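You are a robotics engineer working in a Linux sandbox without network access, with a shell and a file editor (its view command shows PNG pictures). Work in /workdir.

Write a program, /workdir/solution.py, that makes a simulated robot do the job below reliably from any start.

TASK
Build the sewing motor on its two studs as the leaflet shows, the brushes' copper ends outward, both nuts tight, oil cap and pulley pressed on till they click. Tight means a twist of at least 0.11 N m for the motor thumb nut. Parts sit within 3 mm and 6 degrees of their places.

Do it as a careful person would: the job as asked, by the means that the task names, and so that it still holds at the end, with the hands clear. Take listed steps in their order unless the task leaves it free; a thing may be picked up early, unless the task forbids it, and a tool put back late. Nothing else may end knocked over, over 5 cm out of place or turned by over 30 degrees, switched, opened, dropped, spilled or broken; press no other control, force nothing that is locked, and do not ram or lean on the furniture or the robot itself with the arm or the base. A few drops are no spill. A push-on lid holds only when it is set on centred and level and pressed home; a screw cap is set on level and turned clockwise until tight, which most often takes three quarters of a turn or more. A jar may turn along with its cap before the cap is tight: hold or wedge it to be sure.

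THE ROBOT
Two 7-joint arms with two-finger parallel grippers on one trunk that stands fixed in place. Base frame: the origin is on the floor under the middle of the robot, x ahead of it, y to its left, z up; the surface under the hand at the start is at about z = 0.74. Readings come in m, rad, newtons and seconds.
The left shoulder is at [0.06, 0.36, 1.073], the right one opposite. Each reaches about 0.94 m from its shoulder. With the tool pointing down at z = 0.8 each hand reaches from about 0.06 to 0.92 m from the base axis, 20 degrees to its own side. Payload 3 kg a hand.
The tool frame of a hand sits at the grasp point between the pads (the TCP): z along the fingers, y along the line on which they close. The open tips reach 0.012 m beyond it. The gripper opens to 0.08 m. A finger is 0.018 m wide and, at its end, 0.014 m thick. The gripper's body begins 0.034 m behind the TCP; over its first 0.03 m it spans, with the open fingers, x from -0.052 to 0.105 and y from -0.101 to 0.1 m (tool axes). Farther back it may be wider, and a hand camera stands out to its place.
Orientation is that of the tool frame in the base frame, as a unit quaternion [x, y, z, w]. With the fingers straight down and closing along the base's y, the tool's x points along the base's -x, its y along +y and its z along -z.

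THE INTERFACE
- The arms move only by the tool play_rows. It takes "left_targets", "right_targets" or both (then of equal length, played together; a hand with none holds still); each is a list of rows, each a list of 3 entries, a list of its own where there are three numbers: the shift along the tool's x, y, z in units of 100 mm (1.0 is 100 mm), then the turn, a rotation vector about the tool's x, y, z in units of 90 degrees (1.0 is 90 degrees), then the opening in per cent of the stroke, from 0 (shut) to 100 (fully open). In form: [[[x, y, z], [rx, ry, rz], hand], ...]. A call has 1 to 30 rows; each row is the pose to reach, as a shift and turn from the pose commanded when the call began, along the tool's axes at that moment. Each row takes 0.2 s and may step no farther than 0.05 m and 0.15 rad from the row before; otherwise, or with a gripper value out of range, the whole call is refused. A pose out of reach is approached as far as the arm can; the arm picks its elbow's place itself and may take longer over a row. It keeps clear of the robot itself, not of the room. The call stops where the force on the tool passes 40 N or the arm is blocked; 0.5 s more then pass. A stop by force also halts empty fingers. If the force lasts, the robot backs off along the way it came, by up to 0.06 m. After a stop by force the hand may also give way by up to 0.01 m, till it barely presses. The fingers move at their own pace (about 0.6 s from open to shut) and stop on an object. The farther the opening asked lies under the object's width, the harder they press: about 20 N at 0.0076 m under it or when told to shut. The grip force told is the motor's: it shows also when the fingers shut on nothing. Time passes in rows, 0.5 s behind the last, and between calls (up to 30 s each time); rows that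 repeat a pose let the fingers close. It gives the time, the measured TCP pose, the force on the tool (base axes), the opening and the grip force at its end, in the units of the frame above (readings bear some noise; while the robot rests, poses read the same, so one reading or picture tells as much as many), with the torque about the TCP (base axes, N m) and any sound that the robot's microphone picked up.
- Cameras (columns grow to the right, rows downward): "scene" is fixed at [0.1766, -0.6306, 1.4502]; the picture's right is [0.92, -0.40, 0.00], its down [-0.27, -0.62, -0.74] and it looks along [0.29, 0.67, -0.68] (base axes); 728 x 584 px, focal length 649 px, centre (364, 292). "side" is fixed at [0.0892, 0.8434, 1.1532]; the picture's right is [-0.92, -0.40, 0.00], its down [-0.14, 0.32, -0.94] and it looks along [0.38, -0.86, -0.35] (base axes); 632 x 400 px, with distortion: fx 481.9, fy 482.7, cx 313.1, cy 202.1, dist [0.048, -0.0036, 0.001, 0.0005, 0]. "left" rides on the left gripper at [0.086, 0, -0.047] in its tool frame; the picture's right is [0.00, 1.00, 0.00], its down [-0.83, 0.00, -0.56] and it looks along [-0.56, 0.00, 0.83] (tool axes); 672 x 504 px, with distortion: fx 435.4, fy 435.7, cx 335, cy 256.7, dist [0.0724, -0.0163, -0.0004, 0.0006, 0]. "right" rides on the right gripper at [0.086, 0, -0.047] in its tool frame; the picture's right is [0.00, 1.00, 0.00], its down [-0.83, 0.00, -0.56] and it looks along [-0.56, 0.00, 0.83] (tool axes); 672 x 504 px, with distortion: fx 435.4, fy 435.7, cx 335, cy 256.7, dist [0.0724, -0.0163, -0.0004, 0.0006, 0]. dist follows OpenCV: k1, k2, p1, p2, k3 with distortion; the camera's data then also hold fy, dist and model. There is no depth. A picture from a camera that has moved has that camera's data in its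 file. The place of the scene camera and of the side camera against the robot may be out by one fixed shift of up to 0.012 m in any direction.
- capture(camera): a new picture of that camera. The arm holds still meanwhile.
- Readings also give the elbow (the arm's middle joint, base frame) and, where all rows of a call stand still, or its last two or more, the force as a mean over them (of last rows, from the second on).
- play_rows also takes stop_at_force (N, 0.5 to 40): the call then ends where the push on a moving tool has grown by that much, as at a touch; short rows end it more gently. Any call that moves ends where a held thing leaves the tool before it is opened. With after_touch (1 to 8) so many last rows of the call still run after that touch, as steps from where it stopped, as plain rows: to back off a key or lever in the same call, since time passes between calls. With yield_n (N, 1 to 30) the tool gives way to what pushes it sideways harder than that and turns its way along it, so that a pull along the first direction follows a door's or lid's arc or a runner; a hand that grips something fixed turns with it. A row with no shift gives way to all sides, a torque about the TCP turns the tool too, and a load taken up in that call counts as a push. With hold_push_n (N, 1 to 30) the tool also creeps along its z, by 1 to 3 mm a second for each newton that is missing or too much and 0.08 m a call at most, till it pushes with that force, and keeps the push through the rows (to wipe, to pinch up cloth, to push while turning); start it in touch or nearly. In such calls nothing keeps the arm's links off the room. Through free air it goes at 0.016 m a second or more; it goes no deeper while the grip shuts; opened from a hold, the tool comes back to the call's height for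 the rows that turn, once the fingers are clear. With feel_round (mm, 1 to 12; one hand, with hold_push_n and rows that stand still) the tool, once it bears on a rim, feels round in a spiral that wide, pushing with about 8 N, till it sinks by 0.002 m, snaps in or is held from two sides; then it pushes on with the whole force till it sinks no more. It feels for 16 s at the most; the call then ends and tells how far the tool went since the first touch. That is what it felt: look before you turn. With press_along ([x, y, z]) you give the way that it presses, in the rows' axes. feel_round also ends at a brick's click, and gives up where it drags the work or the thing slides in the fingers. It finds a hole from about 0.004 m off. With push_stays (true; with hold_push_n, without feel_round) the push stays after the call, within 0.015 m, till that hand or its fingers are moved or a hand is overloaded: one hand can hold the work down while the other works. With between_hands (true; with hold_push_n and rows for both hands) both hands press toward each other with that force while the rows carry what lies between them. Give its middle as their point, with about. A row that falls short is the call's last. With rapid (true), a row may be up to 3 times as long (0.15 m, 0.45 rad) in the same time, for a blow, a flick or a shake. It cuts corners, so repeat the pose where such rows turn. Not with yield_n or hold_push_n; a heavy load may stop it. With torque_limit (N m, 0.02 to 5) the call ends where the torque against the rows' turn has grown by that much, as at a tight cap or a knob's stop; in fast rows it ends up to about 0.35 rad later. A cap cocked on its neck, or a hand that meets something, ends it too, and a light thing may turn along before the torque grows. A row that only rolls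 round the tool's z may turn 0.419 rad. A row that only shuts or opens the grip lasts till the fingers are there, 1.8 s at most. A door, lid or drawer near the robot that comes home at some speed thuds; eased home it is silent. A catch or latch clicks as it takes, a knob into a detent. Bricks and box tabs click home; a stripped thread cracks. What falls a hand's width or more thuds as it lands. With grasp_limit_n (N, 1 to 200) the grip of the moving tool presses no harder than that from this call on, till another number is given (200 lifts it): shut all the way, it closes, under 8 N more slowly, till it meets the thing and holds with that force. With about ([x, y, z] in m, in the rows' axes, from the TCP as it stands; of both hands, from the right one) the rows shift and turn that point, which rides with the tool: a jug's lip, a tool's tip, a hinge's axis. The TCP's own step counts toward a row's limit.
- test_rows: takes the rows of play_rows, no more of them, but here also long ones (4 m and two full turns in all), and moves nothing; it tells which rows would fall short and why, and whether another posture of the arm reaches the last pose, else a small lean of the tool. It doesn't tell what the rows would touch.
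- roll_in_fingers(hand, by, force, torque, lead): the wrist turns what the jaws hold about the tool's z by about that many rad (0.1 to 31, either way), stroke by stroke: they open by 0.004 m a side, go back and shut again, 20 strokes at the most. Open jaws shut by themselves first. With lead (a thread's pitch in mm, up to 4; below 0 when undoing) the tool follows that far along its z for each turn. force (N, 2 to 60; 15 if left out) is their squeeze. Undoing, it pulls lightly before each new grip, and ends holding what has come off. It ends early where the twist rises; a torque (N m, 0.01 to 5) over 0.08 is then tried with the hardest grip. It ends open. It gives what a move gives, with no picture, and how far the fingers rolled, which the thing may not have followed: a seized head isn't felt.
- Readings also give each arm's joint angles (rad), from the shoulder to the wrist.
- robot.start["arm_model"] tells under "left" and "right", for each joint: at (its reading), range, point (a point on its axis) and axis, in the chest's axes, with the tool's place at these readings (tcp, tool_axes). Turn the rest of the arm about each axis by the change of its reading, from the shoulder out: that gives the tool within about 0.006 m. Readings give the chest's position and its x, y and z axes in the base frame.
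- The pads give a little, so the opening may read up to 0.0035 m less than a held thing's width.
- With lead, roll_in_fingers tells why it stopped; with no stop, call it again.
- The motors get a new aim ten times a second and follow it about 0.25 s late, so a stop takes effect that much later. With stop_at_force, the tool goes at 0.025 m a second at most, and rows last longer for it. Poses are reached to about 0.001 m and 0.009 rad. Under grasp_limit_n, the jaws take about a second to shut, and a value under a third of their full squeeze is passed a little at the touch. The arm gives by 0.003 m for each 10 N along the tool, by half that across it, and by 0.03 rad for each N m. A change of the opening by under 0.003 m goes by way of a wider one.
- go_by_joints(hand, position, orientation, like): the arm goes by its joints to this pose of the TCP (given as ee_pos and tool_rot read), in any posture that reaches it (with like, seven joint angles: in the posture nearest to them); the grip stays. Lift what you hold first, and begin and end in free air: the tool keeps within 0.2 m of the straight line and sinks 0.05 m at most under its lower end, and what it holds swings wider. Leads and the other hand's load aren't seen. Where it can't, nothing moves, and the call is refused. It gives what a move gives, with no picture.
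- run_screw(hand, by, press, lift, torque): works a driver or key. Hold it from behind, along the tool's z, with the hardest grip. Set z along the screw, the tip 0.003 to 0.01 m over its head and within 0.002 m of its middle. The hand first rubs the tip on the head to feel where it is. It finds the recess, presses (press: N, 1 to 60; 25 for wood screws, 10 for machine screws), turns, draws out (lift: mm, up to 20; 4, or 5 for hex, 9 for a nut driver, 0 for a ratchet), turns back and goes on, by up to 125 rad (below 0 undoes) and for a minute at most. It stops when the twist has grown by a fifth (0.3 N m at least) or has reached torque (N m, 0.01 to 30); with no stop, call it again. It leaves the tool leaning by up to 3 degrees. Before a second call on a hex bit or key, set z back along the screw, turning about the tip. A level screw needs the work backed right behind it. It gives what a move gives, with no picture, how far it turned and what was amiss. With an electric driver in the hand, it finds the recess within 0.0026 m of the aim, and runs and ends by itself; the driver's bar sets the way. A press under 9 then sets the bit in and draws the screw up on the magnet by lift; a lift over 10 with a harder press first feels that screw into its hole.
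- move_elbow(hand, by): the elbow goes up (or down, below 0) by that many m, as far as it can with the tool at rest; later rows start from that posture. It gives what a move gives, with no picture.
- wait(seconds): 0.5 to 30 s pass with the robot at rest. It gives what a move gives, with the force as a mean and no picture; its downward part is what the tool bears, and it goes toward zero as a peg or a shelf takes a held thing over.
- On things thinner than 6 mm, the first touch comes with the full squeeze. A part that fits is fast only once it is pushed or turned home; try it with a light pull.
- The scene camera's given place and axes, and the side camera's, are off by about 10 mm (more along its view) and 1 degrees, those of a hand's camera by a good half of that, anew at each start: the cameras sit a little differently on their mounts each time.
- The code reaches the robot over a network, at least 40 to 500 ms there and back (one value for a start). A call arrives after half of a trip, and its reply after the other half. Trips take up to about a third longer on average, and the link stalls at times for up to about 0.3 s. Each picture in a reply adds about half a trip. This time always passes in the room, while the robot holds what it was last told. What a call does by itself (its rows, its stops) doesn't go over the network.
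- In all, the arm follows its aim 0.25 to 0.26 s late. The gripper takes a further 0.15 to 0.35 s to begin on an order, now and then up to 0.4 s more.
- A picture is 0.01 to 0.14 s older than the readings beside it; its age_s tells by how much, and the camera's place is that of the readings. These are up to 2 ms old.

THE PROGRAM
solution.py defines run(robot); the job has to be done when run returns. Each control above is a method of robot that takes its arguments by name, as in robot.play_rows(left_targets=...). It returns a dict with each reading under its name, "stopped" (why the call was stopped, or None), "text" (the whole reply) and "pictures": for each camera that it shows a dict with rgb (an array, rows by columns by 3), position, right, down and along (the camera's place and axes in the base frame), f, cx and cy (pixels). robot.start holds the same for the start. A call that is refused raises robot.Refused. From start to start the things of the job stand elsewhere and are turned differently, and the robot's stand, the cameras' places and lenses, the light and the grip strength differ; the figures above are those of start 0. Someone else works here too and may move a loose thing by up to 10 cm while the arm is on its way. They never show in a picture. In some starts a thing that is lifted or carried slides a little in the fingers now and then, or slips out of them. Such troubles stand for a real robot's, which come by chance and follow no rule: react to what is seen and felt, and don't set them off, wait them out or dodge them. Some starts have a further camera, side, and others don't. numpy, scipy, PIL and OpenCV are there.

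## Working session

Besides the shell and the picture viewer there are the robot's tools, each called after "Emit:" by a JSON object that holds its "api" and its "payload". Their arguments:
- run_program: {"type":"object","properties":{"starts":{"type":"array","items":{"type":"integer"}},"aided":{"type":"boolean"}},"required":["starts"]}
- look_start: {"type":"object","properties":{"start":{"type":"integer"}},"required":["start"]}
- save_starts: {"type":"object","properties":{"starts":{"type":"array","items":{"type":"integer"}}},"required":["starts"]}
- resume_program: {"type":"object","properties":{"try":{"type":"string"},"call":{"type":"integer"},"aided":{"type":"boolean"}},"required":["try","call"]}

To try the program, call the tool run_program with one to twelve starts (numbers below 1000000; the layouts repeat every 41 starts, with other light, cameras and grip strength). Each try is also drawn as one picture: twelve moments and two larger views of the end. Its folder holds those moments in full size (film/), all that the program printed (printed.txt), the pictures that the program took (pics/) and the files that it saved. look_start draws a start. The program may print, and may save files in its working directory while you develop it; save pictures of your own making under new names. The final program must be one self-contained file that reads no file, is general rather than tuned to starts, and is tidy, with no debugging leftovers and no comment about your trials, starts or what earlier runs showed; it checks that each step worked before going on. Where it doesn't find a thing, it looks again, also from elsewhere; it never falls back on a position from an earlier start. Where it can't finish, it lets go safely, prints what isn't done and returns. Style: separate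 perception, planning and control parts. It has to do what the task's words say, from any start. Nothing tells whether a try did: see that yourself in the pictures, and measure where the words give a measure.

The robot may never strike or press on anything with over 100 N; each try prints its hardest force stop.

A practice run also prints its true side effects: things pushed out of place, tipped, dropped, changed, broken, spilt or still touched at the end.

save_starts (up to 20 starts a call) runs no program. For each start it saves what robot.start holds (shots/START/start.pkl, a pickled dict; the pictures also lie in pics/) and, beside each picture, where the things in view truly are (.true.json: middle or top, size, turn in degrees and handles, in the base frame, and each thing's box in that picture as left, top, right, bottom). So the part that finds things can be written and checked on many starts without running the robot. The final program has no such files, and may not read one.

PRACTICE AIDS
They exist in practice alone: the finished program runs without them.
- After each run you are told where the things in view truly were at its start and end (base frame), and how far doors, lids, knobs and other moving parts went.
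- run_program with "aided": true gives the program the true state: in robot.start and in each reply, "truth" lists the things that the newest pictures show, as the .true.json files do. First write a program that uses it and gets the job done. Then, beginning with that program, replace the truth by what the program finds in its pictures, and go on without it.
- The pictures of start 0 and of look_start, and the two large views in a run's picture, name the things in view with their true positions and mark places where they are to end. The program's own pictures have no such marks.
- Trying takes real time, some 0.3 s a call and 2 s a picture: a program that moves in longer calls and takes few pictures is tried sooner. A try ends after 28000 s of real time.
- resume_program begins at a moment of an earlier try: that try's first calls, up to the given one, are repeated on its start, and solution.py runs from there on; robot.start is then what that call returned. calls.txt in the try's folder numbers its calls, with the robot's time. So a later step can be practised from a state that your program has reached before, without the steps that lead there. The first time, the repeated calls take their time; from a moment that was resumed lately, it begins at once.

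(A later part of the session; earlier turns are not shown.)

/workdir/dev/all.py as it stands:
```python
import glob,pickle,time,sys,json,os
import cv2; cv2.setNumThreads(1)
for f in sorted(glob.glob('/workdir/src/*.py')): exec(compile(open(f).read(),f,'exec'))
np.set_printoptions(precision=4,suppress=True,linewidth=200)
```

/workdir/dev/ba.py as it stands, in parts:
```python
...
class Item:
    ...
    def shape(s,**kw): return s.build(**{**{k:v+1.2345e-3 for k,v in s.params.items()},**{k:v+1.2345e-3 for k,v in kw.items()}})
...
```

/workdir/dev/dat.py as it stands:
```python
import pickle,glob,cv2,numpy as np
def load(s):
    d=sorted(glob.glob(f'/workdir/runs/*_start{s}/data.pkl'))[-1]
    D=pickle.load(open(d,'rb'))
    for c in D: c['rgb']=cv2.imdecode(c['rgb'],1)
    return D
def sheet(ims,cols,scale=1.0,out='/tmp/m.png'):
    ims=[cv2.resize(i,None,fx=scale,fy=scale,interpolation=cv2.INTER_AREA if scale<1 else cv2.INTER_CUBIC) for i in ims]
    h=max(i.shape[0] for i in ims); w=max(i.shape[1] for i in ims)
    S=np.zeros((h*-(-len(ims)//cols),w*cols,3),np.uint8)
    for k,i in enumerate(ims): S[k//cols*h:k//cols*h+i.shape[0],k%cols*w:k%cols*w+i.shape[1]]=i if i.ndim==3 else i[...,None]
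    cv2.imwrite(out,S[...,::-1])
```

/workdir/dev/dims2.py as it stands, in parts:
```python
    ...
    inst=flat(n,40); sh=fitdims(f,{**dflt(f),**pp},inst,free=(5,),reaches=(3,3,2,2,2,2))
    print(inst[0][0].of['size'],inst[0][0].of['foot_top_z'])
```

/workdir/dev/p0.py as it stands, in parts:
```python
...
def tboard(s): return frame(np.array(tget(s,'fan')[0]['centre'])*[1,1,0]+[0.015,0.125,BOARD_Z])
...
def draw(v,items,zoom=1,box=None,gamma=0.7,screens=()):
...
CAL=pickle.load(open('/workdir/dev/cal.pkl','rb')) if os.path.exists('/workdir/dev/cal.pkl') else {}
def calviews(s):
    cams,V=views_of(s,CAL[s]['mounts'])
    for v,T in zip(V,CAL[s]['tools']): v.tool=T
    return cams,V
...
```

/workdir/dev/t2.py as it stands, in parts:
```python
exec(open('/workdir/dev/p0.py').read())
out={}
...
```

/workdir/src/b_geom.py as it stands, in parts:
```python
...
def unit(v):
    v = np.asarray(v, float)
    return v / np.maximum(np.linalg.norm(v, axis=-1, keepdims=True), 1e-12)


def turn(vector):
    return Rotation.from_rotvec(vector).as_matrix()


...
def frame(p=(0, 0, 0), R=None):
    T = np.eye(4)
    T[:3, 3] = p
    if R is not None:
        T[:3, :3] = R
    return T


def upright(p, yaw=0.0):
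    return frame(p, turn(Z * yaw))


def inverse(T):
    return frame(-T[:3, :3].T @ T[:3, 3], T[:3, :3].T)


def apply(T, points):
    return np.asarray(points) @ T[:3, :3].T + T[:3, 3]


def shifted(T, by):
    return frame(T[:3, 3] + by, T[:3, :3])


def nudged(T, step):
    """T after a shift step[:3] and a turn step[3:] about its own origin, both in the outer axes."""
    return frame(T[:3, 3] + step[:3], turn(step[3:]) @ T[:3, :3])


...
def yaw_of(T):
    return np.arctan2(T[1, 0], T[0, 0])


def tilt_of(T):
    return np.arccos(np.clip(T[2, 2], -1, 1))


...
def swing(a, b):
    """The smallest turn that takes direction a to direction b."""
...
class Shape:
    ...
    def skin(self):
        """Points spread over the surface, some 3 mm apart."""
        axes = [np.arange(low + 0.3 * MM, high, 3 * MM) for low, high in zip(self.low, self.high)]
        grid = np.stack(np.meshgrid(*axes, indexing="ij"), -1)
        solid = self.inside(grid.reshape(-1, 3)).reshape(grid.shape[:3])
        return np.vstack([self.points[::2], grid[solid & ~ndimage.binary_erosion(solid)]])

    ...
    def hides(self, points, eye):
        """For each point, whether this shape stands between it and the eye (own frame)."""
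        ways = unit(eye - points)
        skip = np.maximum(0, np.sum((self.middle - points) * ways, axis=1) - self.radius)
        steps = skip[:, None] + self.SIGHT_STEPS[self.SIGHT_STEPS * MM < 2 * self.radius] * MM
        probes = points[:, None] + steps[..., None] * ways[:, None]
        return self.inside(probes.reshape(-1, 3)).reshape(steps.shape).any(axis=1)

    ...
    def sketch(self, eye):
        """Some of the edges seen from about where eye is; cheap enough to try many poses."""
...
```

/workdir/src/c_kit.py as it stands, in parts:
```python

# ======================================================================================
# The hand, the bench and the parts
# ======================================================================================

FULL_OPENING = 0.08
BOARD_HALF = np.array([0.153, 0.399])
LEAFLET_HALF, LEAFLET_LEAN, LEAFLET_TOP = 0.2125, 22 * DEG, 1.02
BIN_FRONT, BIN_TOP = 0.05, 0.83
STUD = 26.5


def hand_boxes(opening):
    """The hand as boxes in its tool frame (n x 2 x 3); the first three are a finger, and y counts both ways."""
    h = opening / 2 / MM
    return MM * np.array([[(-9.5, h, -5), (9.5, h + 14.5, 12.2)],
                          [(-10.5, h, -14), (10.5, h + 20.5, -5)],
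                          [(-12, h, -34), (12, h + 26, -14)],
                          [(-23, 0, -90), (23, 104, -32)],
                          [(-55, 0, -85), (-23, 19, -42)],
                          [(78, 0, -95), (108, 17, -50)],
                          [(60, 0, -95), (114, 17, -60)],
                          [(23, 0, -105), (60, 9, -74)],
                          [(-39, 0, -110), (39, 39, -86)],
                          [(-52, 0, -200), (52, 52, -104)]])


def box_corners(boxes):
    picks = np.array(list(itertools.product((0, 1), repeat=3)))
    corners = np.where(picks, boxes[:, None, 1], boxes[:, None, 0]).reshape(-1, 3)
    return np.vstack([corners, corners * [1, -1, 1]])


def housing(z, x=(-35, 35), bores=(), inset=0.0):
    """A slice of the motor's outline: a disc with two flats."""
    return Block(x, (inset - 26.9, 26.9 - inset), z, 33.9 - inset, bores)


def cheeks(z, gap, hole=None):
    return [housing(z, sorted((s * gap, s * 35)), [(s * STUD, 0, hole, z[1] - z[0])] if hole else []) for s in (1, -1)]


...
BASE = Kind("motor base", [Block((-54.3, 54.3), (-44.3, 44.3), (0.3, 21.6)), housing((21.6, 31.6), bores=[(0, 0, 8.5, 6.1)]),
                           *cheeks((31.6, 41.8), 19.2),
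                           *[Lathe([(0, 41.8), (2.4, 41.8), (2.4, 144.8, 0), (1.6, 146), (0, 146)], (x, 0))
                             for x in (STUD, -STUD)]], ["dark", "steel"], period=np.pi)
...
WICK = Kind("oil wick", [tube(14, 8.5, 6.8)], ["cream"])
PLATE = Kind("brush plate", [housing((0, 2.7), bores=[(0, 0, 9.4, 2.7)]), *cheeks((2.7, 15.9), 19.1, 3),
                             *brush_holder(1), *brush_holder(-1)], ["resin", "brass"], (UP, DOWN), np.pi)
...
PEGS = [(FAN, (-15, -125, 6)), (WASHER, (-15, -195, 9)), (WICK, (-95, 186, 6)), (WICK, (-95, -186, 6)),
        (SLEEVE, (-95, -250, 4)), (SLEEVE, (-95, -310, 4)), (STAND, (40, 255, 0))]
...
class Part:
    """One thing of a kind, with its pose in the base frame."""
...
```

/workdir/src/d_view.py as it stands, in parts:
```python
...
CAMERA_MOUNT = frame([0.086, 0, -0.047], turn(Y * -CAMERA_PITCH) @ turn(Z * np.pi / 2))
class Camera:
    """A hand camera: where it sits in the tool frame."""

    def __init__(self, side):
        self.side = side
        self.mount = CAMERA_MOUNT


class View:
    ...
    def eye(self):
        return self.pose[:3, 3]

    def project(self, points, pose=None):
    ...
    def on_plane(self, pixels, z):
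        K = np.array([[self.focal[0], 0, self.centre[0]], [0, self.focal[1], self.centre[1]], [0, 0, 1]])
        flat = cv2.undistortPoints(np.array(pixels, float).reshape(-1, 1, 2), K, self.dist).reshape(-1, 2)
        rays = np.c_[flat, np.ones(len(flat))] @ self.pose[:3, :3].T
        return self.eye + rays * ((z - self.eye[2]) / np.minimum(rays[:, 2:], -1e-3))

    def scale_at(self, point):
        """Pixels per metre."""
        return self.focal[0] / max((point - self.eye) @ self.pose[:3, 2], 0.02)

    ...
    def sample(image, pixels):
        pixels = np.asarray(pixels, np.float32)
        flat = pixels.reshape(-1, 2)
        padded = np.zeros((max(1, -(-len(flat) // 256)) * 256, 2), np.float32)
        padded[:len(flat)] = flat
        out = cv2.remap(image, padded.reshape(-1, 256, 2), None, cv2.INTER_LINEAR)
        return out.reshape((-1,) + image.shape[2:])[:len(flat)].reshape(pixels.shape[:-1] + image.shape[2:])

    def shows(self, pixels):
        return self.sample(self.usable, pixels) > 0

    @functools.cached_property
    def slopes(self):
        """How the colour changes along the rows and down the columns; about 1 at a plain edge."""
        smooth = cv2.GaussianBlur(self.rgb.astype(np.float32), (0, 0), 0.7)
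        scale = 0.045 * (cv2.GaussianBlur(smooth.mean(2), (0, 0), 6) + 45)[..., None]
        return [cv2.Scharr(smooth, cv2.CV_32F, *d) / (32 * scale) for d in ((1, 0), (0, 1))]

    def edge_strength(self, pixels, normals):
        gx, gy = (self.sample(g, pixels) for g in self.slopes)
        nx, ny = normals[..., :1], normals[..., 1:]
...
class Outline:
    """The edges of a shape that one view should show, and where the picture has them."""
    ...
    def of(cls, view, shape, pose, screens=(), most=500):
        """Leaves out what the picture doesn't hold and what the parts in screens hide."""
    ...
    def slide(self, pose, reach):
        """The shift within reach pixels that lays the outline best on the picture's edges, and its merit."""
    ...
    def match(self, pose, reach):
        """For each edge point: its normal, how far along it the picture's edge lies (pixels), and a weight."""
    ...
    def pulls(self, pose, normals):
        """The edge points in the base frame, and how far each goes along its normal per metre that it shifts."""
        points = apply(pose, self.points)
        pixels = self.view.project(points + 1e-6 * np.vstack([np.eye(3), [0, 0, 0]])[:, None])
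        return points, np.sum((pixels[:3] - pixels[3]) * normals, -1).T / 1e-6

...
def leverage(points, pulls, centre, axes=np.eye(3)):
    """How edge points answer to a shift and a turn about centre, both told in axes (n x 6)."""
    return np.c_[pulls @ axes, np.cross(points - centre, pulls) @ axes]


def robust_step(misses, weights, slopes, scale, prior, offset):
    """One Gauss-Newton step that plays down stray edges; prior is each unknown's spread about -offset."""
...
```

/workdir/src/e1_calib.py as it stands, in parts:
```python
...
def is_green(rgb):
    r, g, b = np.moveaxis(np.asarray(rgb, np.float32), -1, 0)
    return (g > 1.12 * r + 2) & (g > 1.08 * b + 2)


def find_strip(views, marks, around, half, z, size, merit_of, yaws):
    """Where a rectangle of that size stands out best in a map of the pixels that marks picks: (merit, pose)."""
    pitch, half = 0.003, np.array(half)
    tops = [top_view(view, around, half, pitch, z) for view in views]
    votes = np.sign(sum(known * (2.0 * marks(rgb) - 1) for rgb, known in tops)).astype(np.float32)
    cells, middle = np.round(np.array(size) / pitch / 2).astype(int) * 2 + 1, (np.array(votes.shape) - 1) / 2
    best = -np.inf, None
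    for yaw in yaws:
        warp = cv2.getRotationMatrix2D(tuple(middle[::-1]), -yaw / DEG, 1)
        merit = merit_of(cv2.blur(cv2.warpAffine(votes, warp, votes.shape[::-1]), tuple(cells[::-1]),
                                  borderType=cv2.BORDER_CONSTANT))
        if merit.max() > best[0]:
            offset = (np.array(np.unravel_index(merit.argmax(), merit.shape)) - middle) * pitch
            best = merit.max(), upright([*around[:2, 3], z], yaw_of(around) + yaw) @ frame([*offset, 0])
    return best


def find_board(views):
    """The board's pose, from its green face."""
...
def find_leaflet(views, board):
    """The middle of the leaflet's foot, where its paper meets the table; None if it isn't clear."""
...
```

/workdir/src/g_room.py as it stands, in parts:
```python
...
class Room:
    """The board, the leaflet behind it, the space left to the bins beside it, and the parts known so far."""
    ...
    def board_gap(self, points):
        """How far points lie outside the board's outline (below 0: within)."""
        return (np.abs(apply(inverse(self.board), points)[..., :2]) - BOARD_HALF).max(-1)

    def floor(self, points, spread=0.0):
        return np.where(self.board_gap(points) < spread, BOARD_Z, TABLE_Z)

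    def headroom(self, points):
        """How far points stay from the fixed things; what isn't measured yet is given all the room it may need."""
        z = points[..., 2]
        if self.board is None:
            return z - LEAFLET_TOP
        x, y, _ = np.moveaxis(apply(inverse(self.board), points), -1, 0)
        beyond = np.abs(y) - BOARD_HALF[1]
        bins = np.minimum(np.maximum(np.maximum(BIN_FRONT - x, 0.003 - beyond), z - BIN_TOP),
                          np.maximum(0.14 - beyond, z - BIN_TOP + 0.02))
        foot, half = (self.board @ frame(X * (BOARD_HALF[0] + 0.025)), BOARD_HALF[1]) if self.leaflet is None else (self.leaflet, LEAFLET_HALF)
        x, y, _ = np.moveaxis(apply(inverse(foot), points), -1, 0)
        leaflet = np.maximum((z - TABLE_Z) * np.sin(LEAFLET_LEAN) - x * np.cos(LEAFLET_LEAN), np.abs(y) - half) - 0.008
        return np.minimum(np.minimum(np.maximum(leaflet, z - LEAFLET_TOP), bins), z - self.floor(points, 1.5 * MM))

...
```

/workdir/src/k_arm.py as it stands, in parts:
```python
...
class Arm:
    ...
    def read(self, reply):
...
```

View /tmp/m.png

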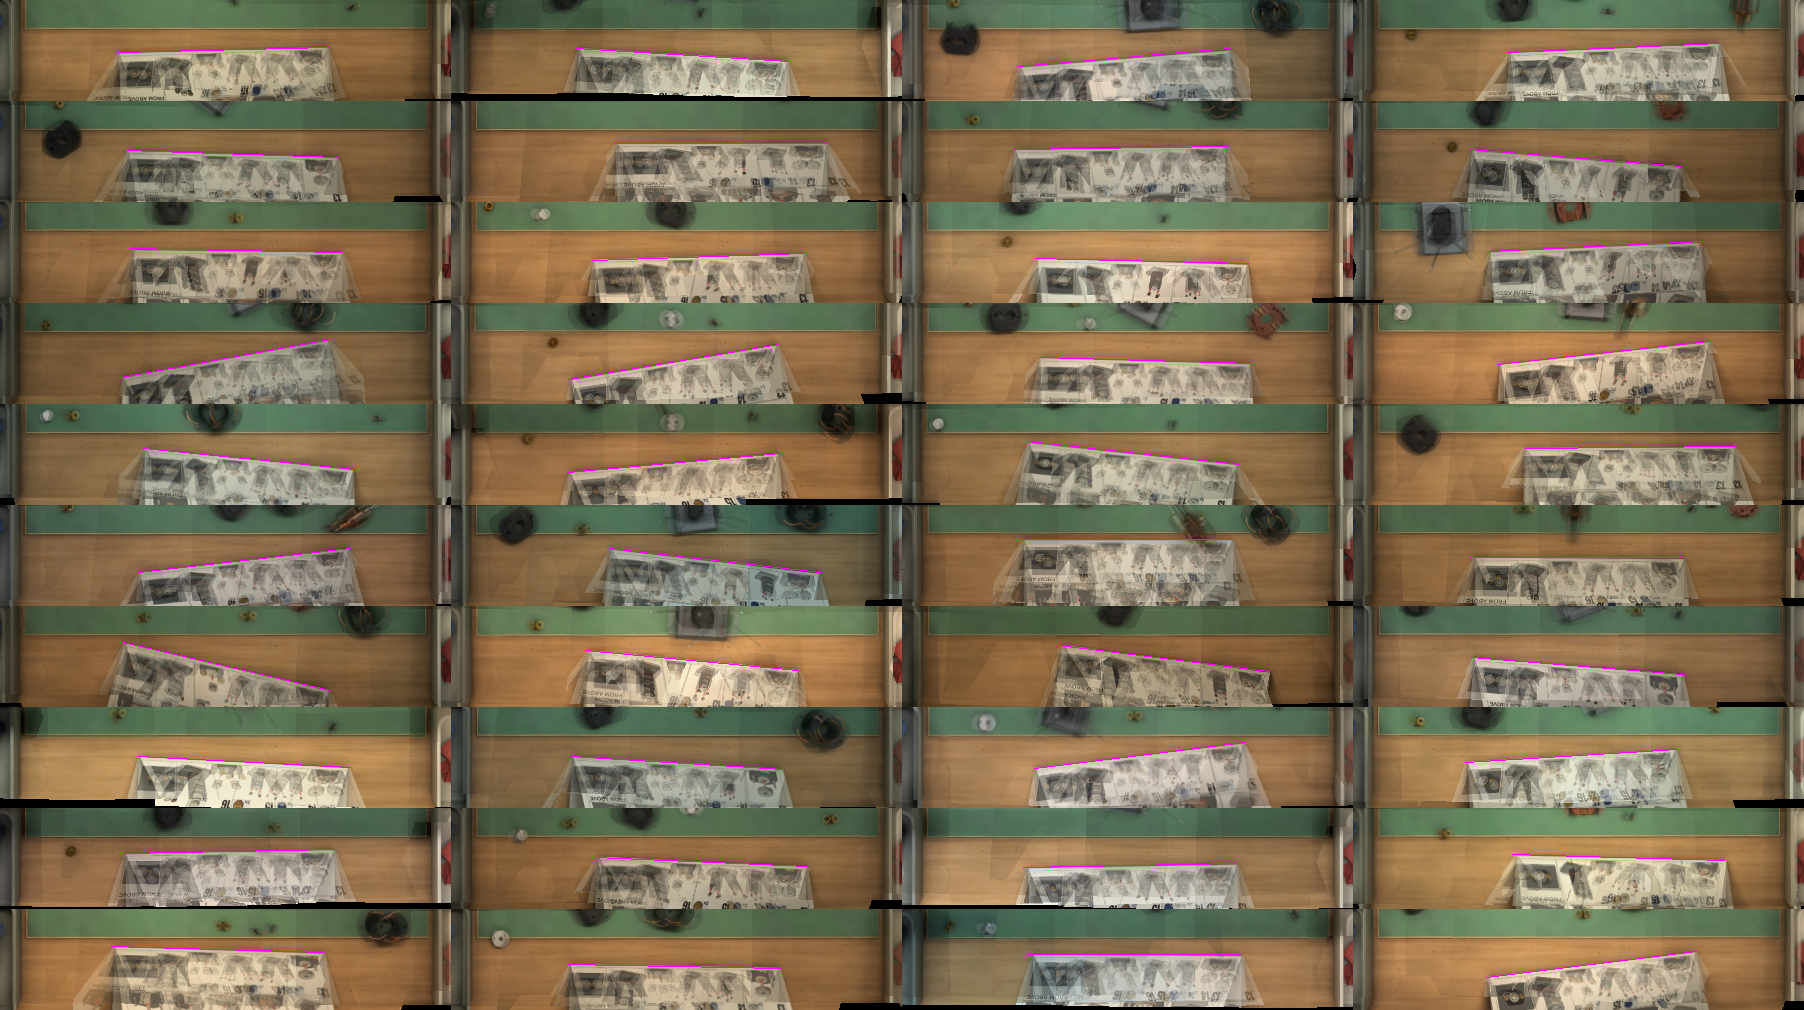

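```bash
cd /workdir; export OMP_NUM_THREADS=1 OPENBLAS_NUM_THREADS=1; python - <<'E'
s=open('src/g_room.py').read()
s=s.replace("BOARD_HALF[0] + 0.025","BOARD_HALF[0] + 0.01")
s=s.replace('''    def headroom(self''','''    def rest_pose(self, shape, R, xy):
        """How a shape that is turned by R settles with its middle over xy; on the board's edge it tips outward."""
        place = np.array([*xy[:2], 0])
        points = (shape.skin - shape.middle) @ R.T
        local = apply(inverse(self.board), place)[:2]
        edge = np.argmax(np.abs(local) - BOARD_HALF)
        hinge = np.cross(Z, self.board[:3, edge] * np.sign(local[edge]))
        height, lean = np.inf, np.eye(3)
        for angle in np.arange(0, 46 if abs(self.board_gap(place)) < shape.radius else 1, 3) * DEG:
            tipped = points @ turn(hinge * angle).T
            need = np.max(self.floor(tipped + place) - tipped[:, 2]) + 0.002 * angle
            if need > height + (0.3 * MM if angle > 4 * DEG else 0):
                break
            if need < height:
                height, lean = need, turn(hinge * angle)
        tipped = points @ lean.T
        height = np.max(self.floor(tipped + place) - tipped[:, 2])
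        return frame(place + Z * height - lean @ R @ shape.middle, lean @ R)

    def headroom(self''')
open('src/g_room.py','w').write(s)
s=open('src/d_view.py').read()
s=s.replace('''    """A hand camera: where it sits in the tool frame."""''','''    """A hand camera: where it sits in the tool frame, and the gains that take out its colour cast."""''')
s=s.replace('''        self.mount = CAMERA_MOUNT
''','''        self.mount = CAMERA_MOUNT
        self.balance = np.ones(3)
''')
s=s.replace('''    @functools.cached_property
    def slopes''','''    def tints(self, pixels):
        """The colours at these pixels as log(red / green), log(blue / green) and log(green)."""
        r, g, b = np.log(self.sample(self.rgb, pixels) * self.camera.balance + 6).T
        return np.c_[r - g, b - g, g]

    @functools.cached_property
    def slopes''')
open('src/d_view.py','w').write(s)
s=open('src/e1_calib.py').read()
s=s.replace('''def find_strip(''','''def balance_colours(views):
    """Sets each camera's gains so that the board has its own green."""
    for camera in {view.camera for view in views}:
        pixels = np.vstack([view.rgb[::4, ::4].reshape(-1, 3) for view in views if view.camera is camera])
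        camera.balance = BOARD_GREEN / np.median(pixels[is_green(pixels)], axis=0)


def find_strip(''')
open('src/e1_calib.py','w').write(s)
s=open('src/c_kit.py').read()
s=s.replace("LEAFLET_HALF, LEAFLET_LEAN,","BOARD_GREEN = np.array([80, 120, 80])\nLEAFLET_HALF, LEAFLET_LEAN,")
open('src/c_kit.py','w').write(s)

open('src/e2_find.py','w').write('''

# ======================================================================================
# Perception: finding and measuring parts
# ======================================================================================

FLAT_SPREAD = np.array([6 * MM, 6 * MM, 0.03 * MM, 0.1 * DEG, 0.1 * DEG, 15 * DEG])
TIPPED_SPREAD = np.array([6 * MM, 6 * MM, 0.3 * MM, 1.5 * DEG, 1.5 * DEG, 15 * DEG])


def fit(views, shape, pose, spread, axes=np.eye(3), screens=(), reaches=(4, 3, 2, 2)):
    """The pose near the given one that suits the views best; spread is how far it may be off along and about axes."""
    outlines = [o for o in (Outline.of(view, shape, pose, screens, 300) for view in views) if len(o.points) > 8]
    offset = np.zeros(6)
    for reach in reaches if outlines else ():
        middle, rows = apply(pose, shape.middle), []
        for outline in outlines:
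            normals, misses, weights = outline.match(pose, reach)
            rows.append((misses, weights, leverage(*outline.pulls(pose, normals), middle, axes)))
        step = robust_step(*map(np.concatenate, zip(*rows)), max(1.0, reach / 2), spread, offset)
        offset += step
        pose = nudged(frame(middle), np.r_[axes @ step[:3], axes @ step[3:]]) @ shifted(pose, -middle)
    return pose


def seen_in(views, point, margin=0.0):
    """The views that show point, and margin round it."""
    ring = point + margin * np.array([[0, 0, 0], X, -X, Y, -Y])
    return [view for view in views if view.shows(view.project(ring)).all() and (point - view.eye) @ view.pose[:3, 2] > 0.03]


class Sighting(Part):
    """A part as some views suggest it, lying in one of its ways (rest) on the board or the table."""

    def __init__(self, room, kind, rest, yaw, xy):
        super().__init__(kind, room.rest_pose(kind.shape, turn(Z * yaw) @ rest, xy))
        self.room, self.rest, self.yaw = room, rest, yaw
        self.merit = 0.0

    @property
    def tipped(self):
        return tilt_of(self.pose[:3, :3] @ self.rest.T) > 2 * DEG

    def slid(self, view, reach):
        """The same guess, moved within reach to where the view bears it out best."""
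        outline = Outline(view, self.shape.sketch(apply(inverse(self.pose), view.eye)))
        shift, merit = outline.slide(self.pose, int(min(reach * view.scale_at(self.middle), 70)) + 1)
        xy = view.on_plane(view.project(self.middle) + shift, self.middle[2])[0]
        return merit, xy

    def refined(self, views, screens=()):
        found = self
        for reaches in ((5, 3), (3, 2, 2)):
            pose = fit(views, self.shape, found.pose, TIPPED_SPREAD if found.tipped else FLAT_SPREAD, screens=screens,
                       reaches=reaches)
            lean = pose[:3, :3] @ self.rest.T
            before, found = found, Sighting(self.room, self.kind, self.rest, yaw_of(swing(lean[:, 2], Z) @ lean),
                                            apply(pose, self.shape.middle))
        if before.tipped == found.tipped:
            found.pose = pose
        found.merit = merit_of(views, found, screens)
        return found


def merit_of(views, part, screens=()):
    """How well the views bear out a part's edges and colours (0 to 1)."""
    support = np.concatenate([Outline.of(view, part.shape, part.pose, screens, 300).support(part.pose) for view in views])
    return support.sum() / (len(support) + 10)


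def guesses(room, view, kind, spot, reach):
    """For each way that a kind may lie, the best guesses within reach of spot."""
    found = []
    for rest in kind.rests:
        period = kind.period if abs(rest[2, 2]) > 0.5 else 2 * np.pi
        yaws = np.linspace(0, period, int(np.clip(period * kind.shape.radius / 0.005, 12 * period / np.pi, 60)) or 1, endpoint=False)
        tries = []
        for yaw in yaws:
            guess = Sighting(room, kind, rest, yaw, spot)
            xy = view.on_plane(view.project(spot), guess.middle[2])[0]
            guess.pose = shifted(guess.pose, xy - guess.middle)
            tries.append((*guess.slid(view, reach), yaw))
        for _, xy, yaw in sorted(tries, key=lambda t: -t[0])[:3 if len(yaws) > 1 else 1]:
            merit, xy = Sighting(room, kind, rest, yaw, xy).slid(view, 0.008)
            found.append(Sighting(room, kind, rest, yaw, xy))
            found[-1].merit = merit
    return sorted(found, key=lambda guess: -guess.merit)


def silhouette(view, part, grow=0):
    """The pixels that a part covers."""
    mask = np.zeros(view.usable.shape, np.uint8)
    pixels = view.project(apply(part.pose, part.shape.skin))
    width = int(np.ceil(0.0022 * view.scale_at(part.middle)))
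    for u, v in np.unique(np.round(pixels / 2).astype(int) * 2, axis=0):
        cv2.circle(mask, (int(u), int(v)), width + grow, 1, -1)
    return mask > 0


def busy_spots(room, views, known):
    """Places on and round the board where a view has edges of more than one direction that no known part accounts for."""
    spots = []
    for view in views:
        free = view.usable > 0
        for part in known:
            if np.abs(view.project(part.middle) - view.centre).max() < 450:
                free &= ~silhouette(view, part, 3)
        size = int(0.02 * view.scale_at(view.on_plane(view.centre, BOARD_Z)[0])) | 1
        density = np.array([cv2.blur(edges * free.astype(np.float32), (size, size)) for edges in view.edge_maps]) / 255
        busy = cv2.GaussianBlur(np.minimum(density, np.roll(density, len(density) // 2, axis=0)).max(0), (0, 0), size / 5)
        rows, columns = np.nonzero((busy == cv2.dilate(busy, np.ones((size, size)))) & (busy > 0.025) & free)
        for pixel, strength in zip(np.c_[columns, rows], busy[rows, columns]):
            spot = view.on_plane(pixel, BOARD_Z + 0.005)[0]
            if room.board_gap(spot) < 0.075 and room.headroom(spot + Z * 0.005) > 0:
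                spots.append((strength, spot, view))
    return spots
''')
E
cat > dev/t6.py <<'E'
exec(open('/workdir/dev/p0.py').read())
ims=[]
for s in map(int,sys.argv[1:]):
    cams,V=calviews(s); W=[v for v in V if v.tag=='mid']; t=time.time()
    room=Room(); room.board=find_board(W); room.leaflet=find_leaflet([v for v in V if v.tag in('high','mid')],room.board); balance_colours(W)
    known=[Part(BASE,CAL[s]['base'])]+[Part(k,room.board@frame(np.array(p)*MM)) for k,p in PEGS]
    t1=time.time(); S=busy_spots(room,W,known); print(len(S),time.time()-t1)
    for v in W:
        im=draw(v,[])
        for st,p,u in S:
            if u is v:
                q=tuple(int(x) for x in v.project(p)); cv2.circle(im,q,14,(255,0,255),1); cv2.putText(im,'%d'%(st*100),(q[0]+14,q[1]),0,0.6,(255,255,0),2)
        ims.append(im)
sheet(ims,4,0.7)
E
python dev/t6.py 51 67
```

```text
107 1.416208028793335
117 1.2109100818634033
```

View /tmp/m.png

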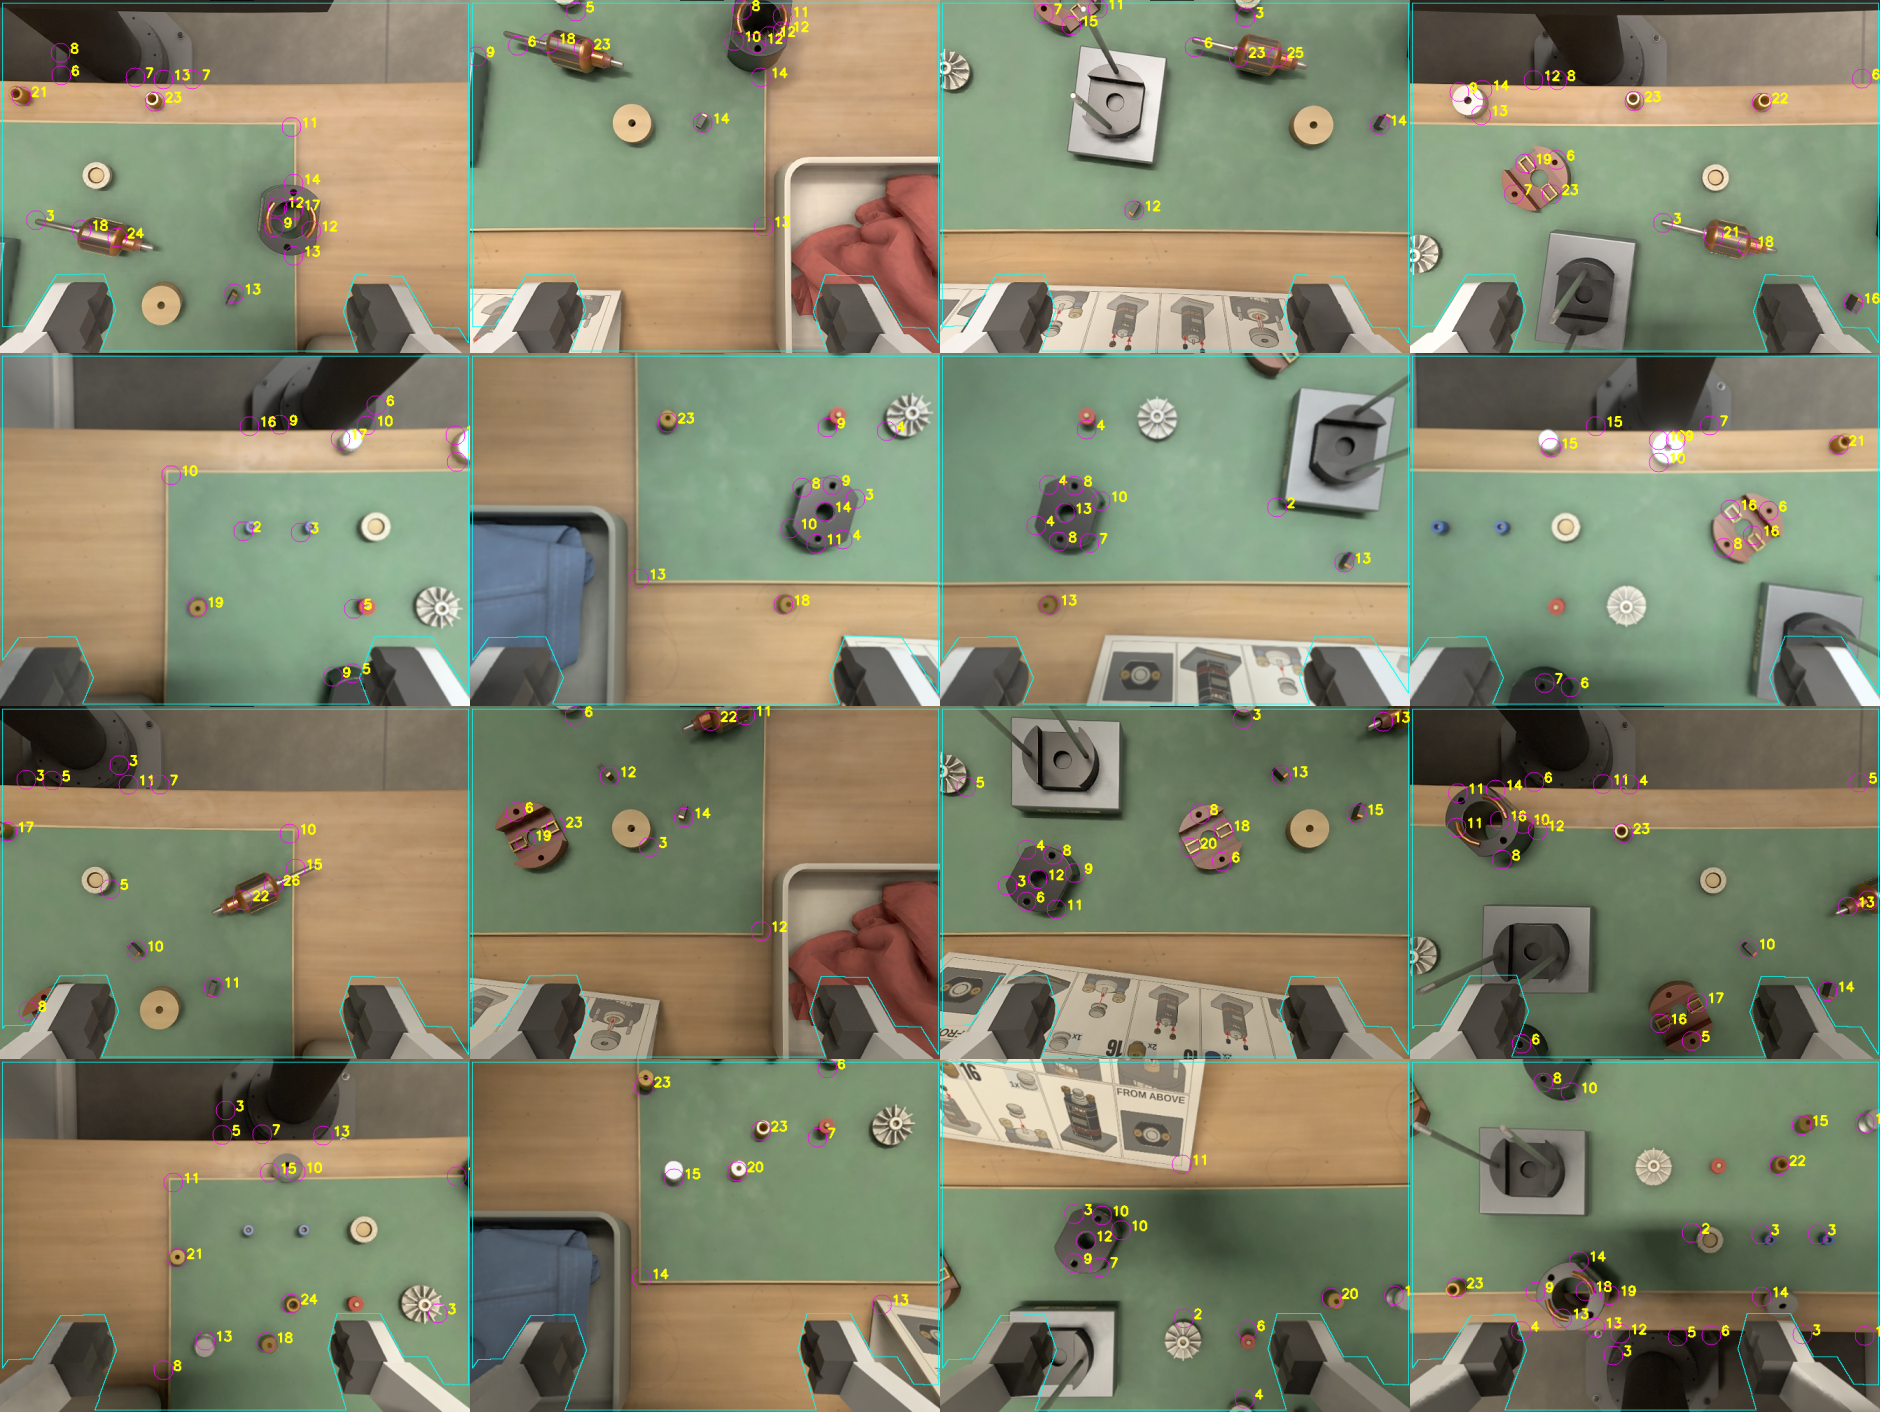

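```bash
cd /workdir; export OMP_NUM_THREADS=1 OPENBLAS_NUM_THREADS=1; cat > dev/t7.py <<'E'
# colour statistics of top-facing visible skin points, from truth poses in mid/base/near views
exec(open('/workdir/dev/p0.py').read())
K={'bearing':BUSH,'brush plate':PLATE,'carbon':BRUSH,'field':FIELD,'upper':SHIELD,'cap':CAP,'fan':FAN,'wick':WICK,'washer':WASHER,'sleeve':SLEEVE,'lower':BASE}
out={}
for s in range(41,81,2):
    cams,V=calviews(s); W=[v for v in V if v.tag=='mid']; balance_colours(W); B=tboard(s)
    for v in V:
        if v.tag not in('mid','near'): continue
        for t in v.truth:
            k=[K[n] for n in K if n in t['name']]
            if not k or t['tilt']>1: continue
            k=k[0]; T=upright([*t['centre'][:2],t['foot_top_z'][0]],t['yaw']*DEG)
            if not seen_in([v],T[:3,3],k.shape.radius): continue
            P=k.shape.skin[::1+len(k.shape.skin)//200]; P=P[~k.shape.hides(P+0.0005*unit(apply(inverse(T),v.eye)-P),apply(inverse(T),v.eye))]
            px=v.project(apply(T,P)); c=v.project(apply(T,k.shape.middle)); px=px+unit(c-px)*1.5
            out.setdefault(k.name,[]).append(v.tints(px))
        if v.tag=='mid':
            for n,P in (('board',np.c_[np.random.uniform(-.14,.14,60),np.random.uniform(-.39,.39,60),np.zeros(60)]),('table',np.c_[np.random.uniform(-.19,-.16,60),np.random.uniform(-.39,.39,60),np.zeros(60)-.012])):
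                px=v.project(apply(B,P)); px=px[v.shows(px)]
                if len(px): out.setdefault(n,[]).append(v.tints(px))
ims=[]
for n,L in out.items():
    A=np.vstack(L); H,_,_=np.histogram2d(-A[:,1],A[:,0],bins=(110,130),range=((-0.7,1.5),(-1,1.6))); im=(255*(H/H.max())**0.4).astype(np.uint8)
    im=cv2.applyColorMap(cv2.resize(im,None,fx=3,fy=3,interpolation=cv2.INTER_NEAREST),cv2.COLORMAP_INFERNO)[...,::-1].copy()
    for a in (-0.5,0,0.5,1): cv2.line(im,(int((a+1)*150),0),(int((a+1)*150),330),(0,90,0)); cv2.line(im,(0,int((a+0.7)*150)),(390,int((a+0.7)*150)),(0,90,0))
    cv2.putText(im,n,(5,20),0,0.6,(255,255,255),1); ims.append(im); print(n,np.percentile(A,[10,50,90],axis=0).T.round(2).tolist())
sheet(ims,5)
E
python dev/t7.py
```

```text
bearing bush [[-0.08, 0.23, 0.46], [-1.33, -0.88, -0.61], [3.36, 4.1, 5.08]]
oil wick [[-0.1, -0.05, 0.07], [-0.53, -0.31, -0.27], [3.94, 4.96, 5.38]]
brush plate [[-0.09, 0.2, 0.46], [-0.73, -0.4, -0.24], [3.16, 4.16, 4.83]]
field stack [[-0.37, -0.1, 0.33], [-0.58, -0.33, -0.16], [2.47, 3.6, 4.36]]
board [[-0.41, -0.38, -0.13], [-0.41, -0.38, -0.32], [4.34, 4.83, 5.0]]
table [[0.08, 0.12, 0.16], [-0.52, -0.46, -0.39], [4.68, 4.97, 5.1]]
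carbon brush [[-0.25, -0.09, 0.23], [-0.68, -0.28, -0.16], [3.09, 3.84, 4.53]]
motor base [[-0.29, -0.12, -0.05], [-0.34, -0.17, -0.12], [2.98, 4.13, 4.95]]
fan [[-0.11, -0.08, -0.05], [-0.32, -0.24, -0.2], [4.29, 5.09, 5.42]]
thrust washer [[0.15, 0.69, 0.85], [-0.52, -0.32, -0.25], [3.37, 4.22, 4.74]]
stud sleeve [[-0.49, -0.36, -0.06], [-0.1, 0.19, 0.36], [3.26, 4.22, 4.8]]
oil cap [[-0.21, -0.1, -0.06], [-0.36, -0.19, -0.12], [4.03, 5.0, 5.56]]
upper shield [[-0.34, -0.11, -0.04], [-0.39, -0.19, -0.13], [2.7, 3.67, 4.4]]
```

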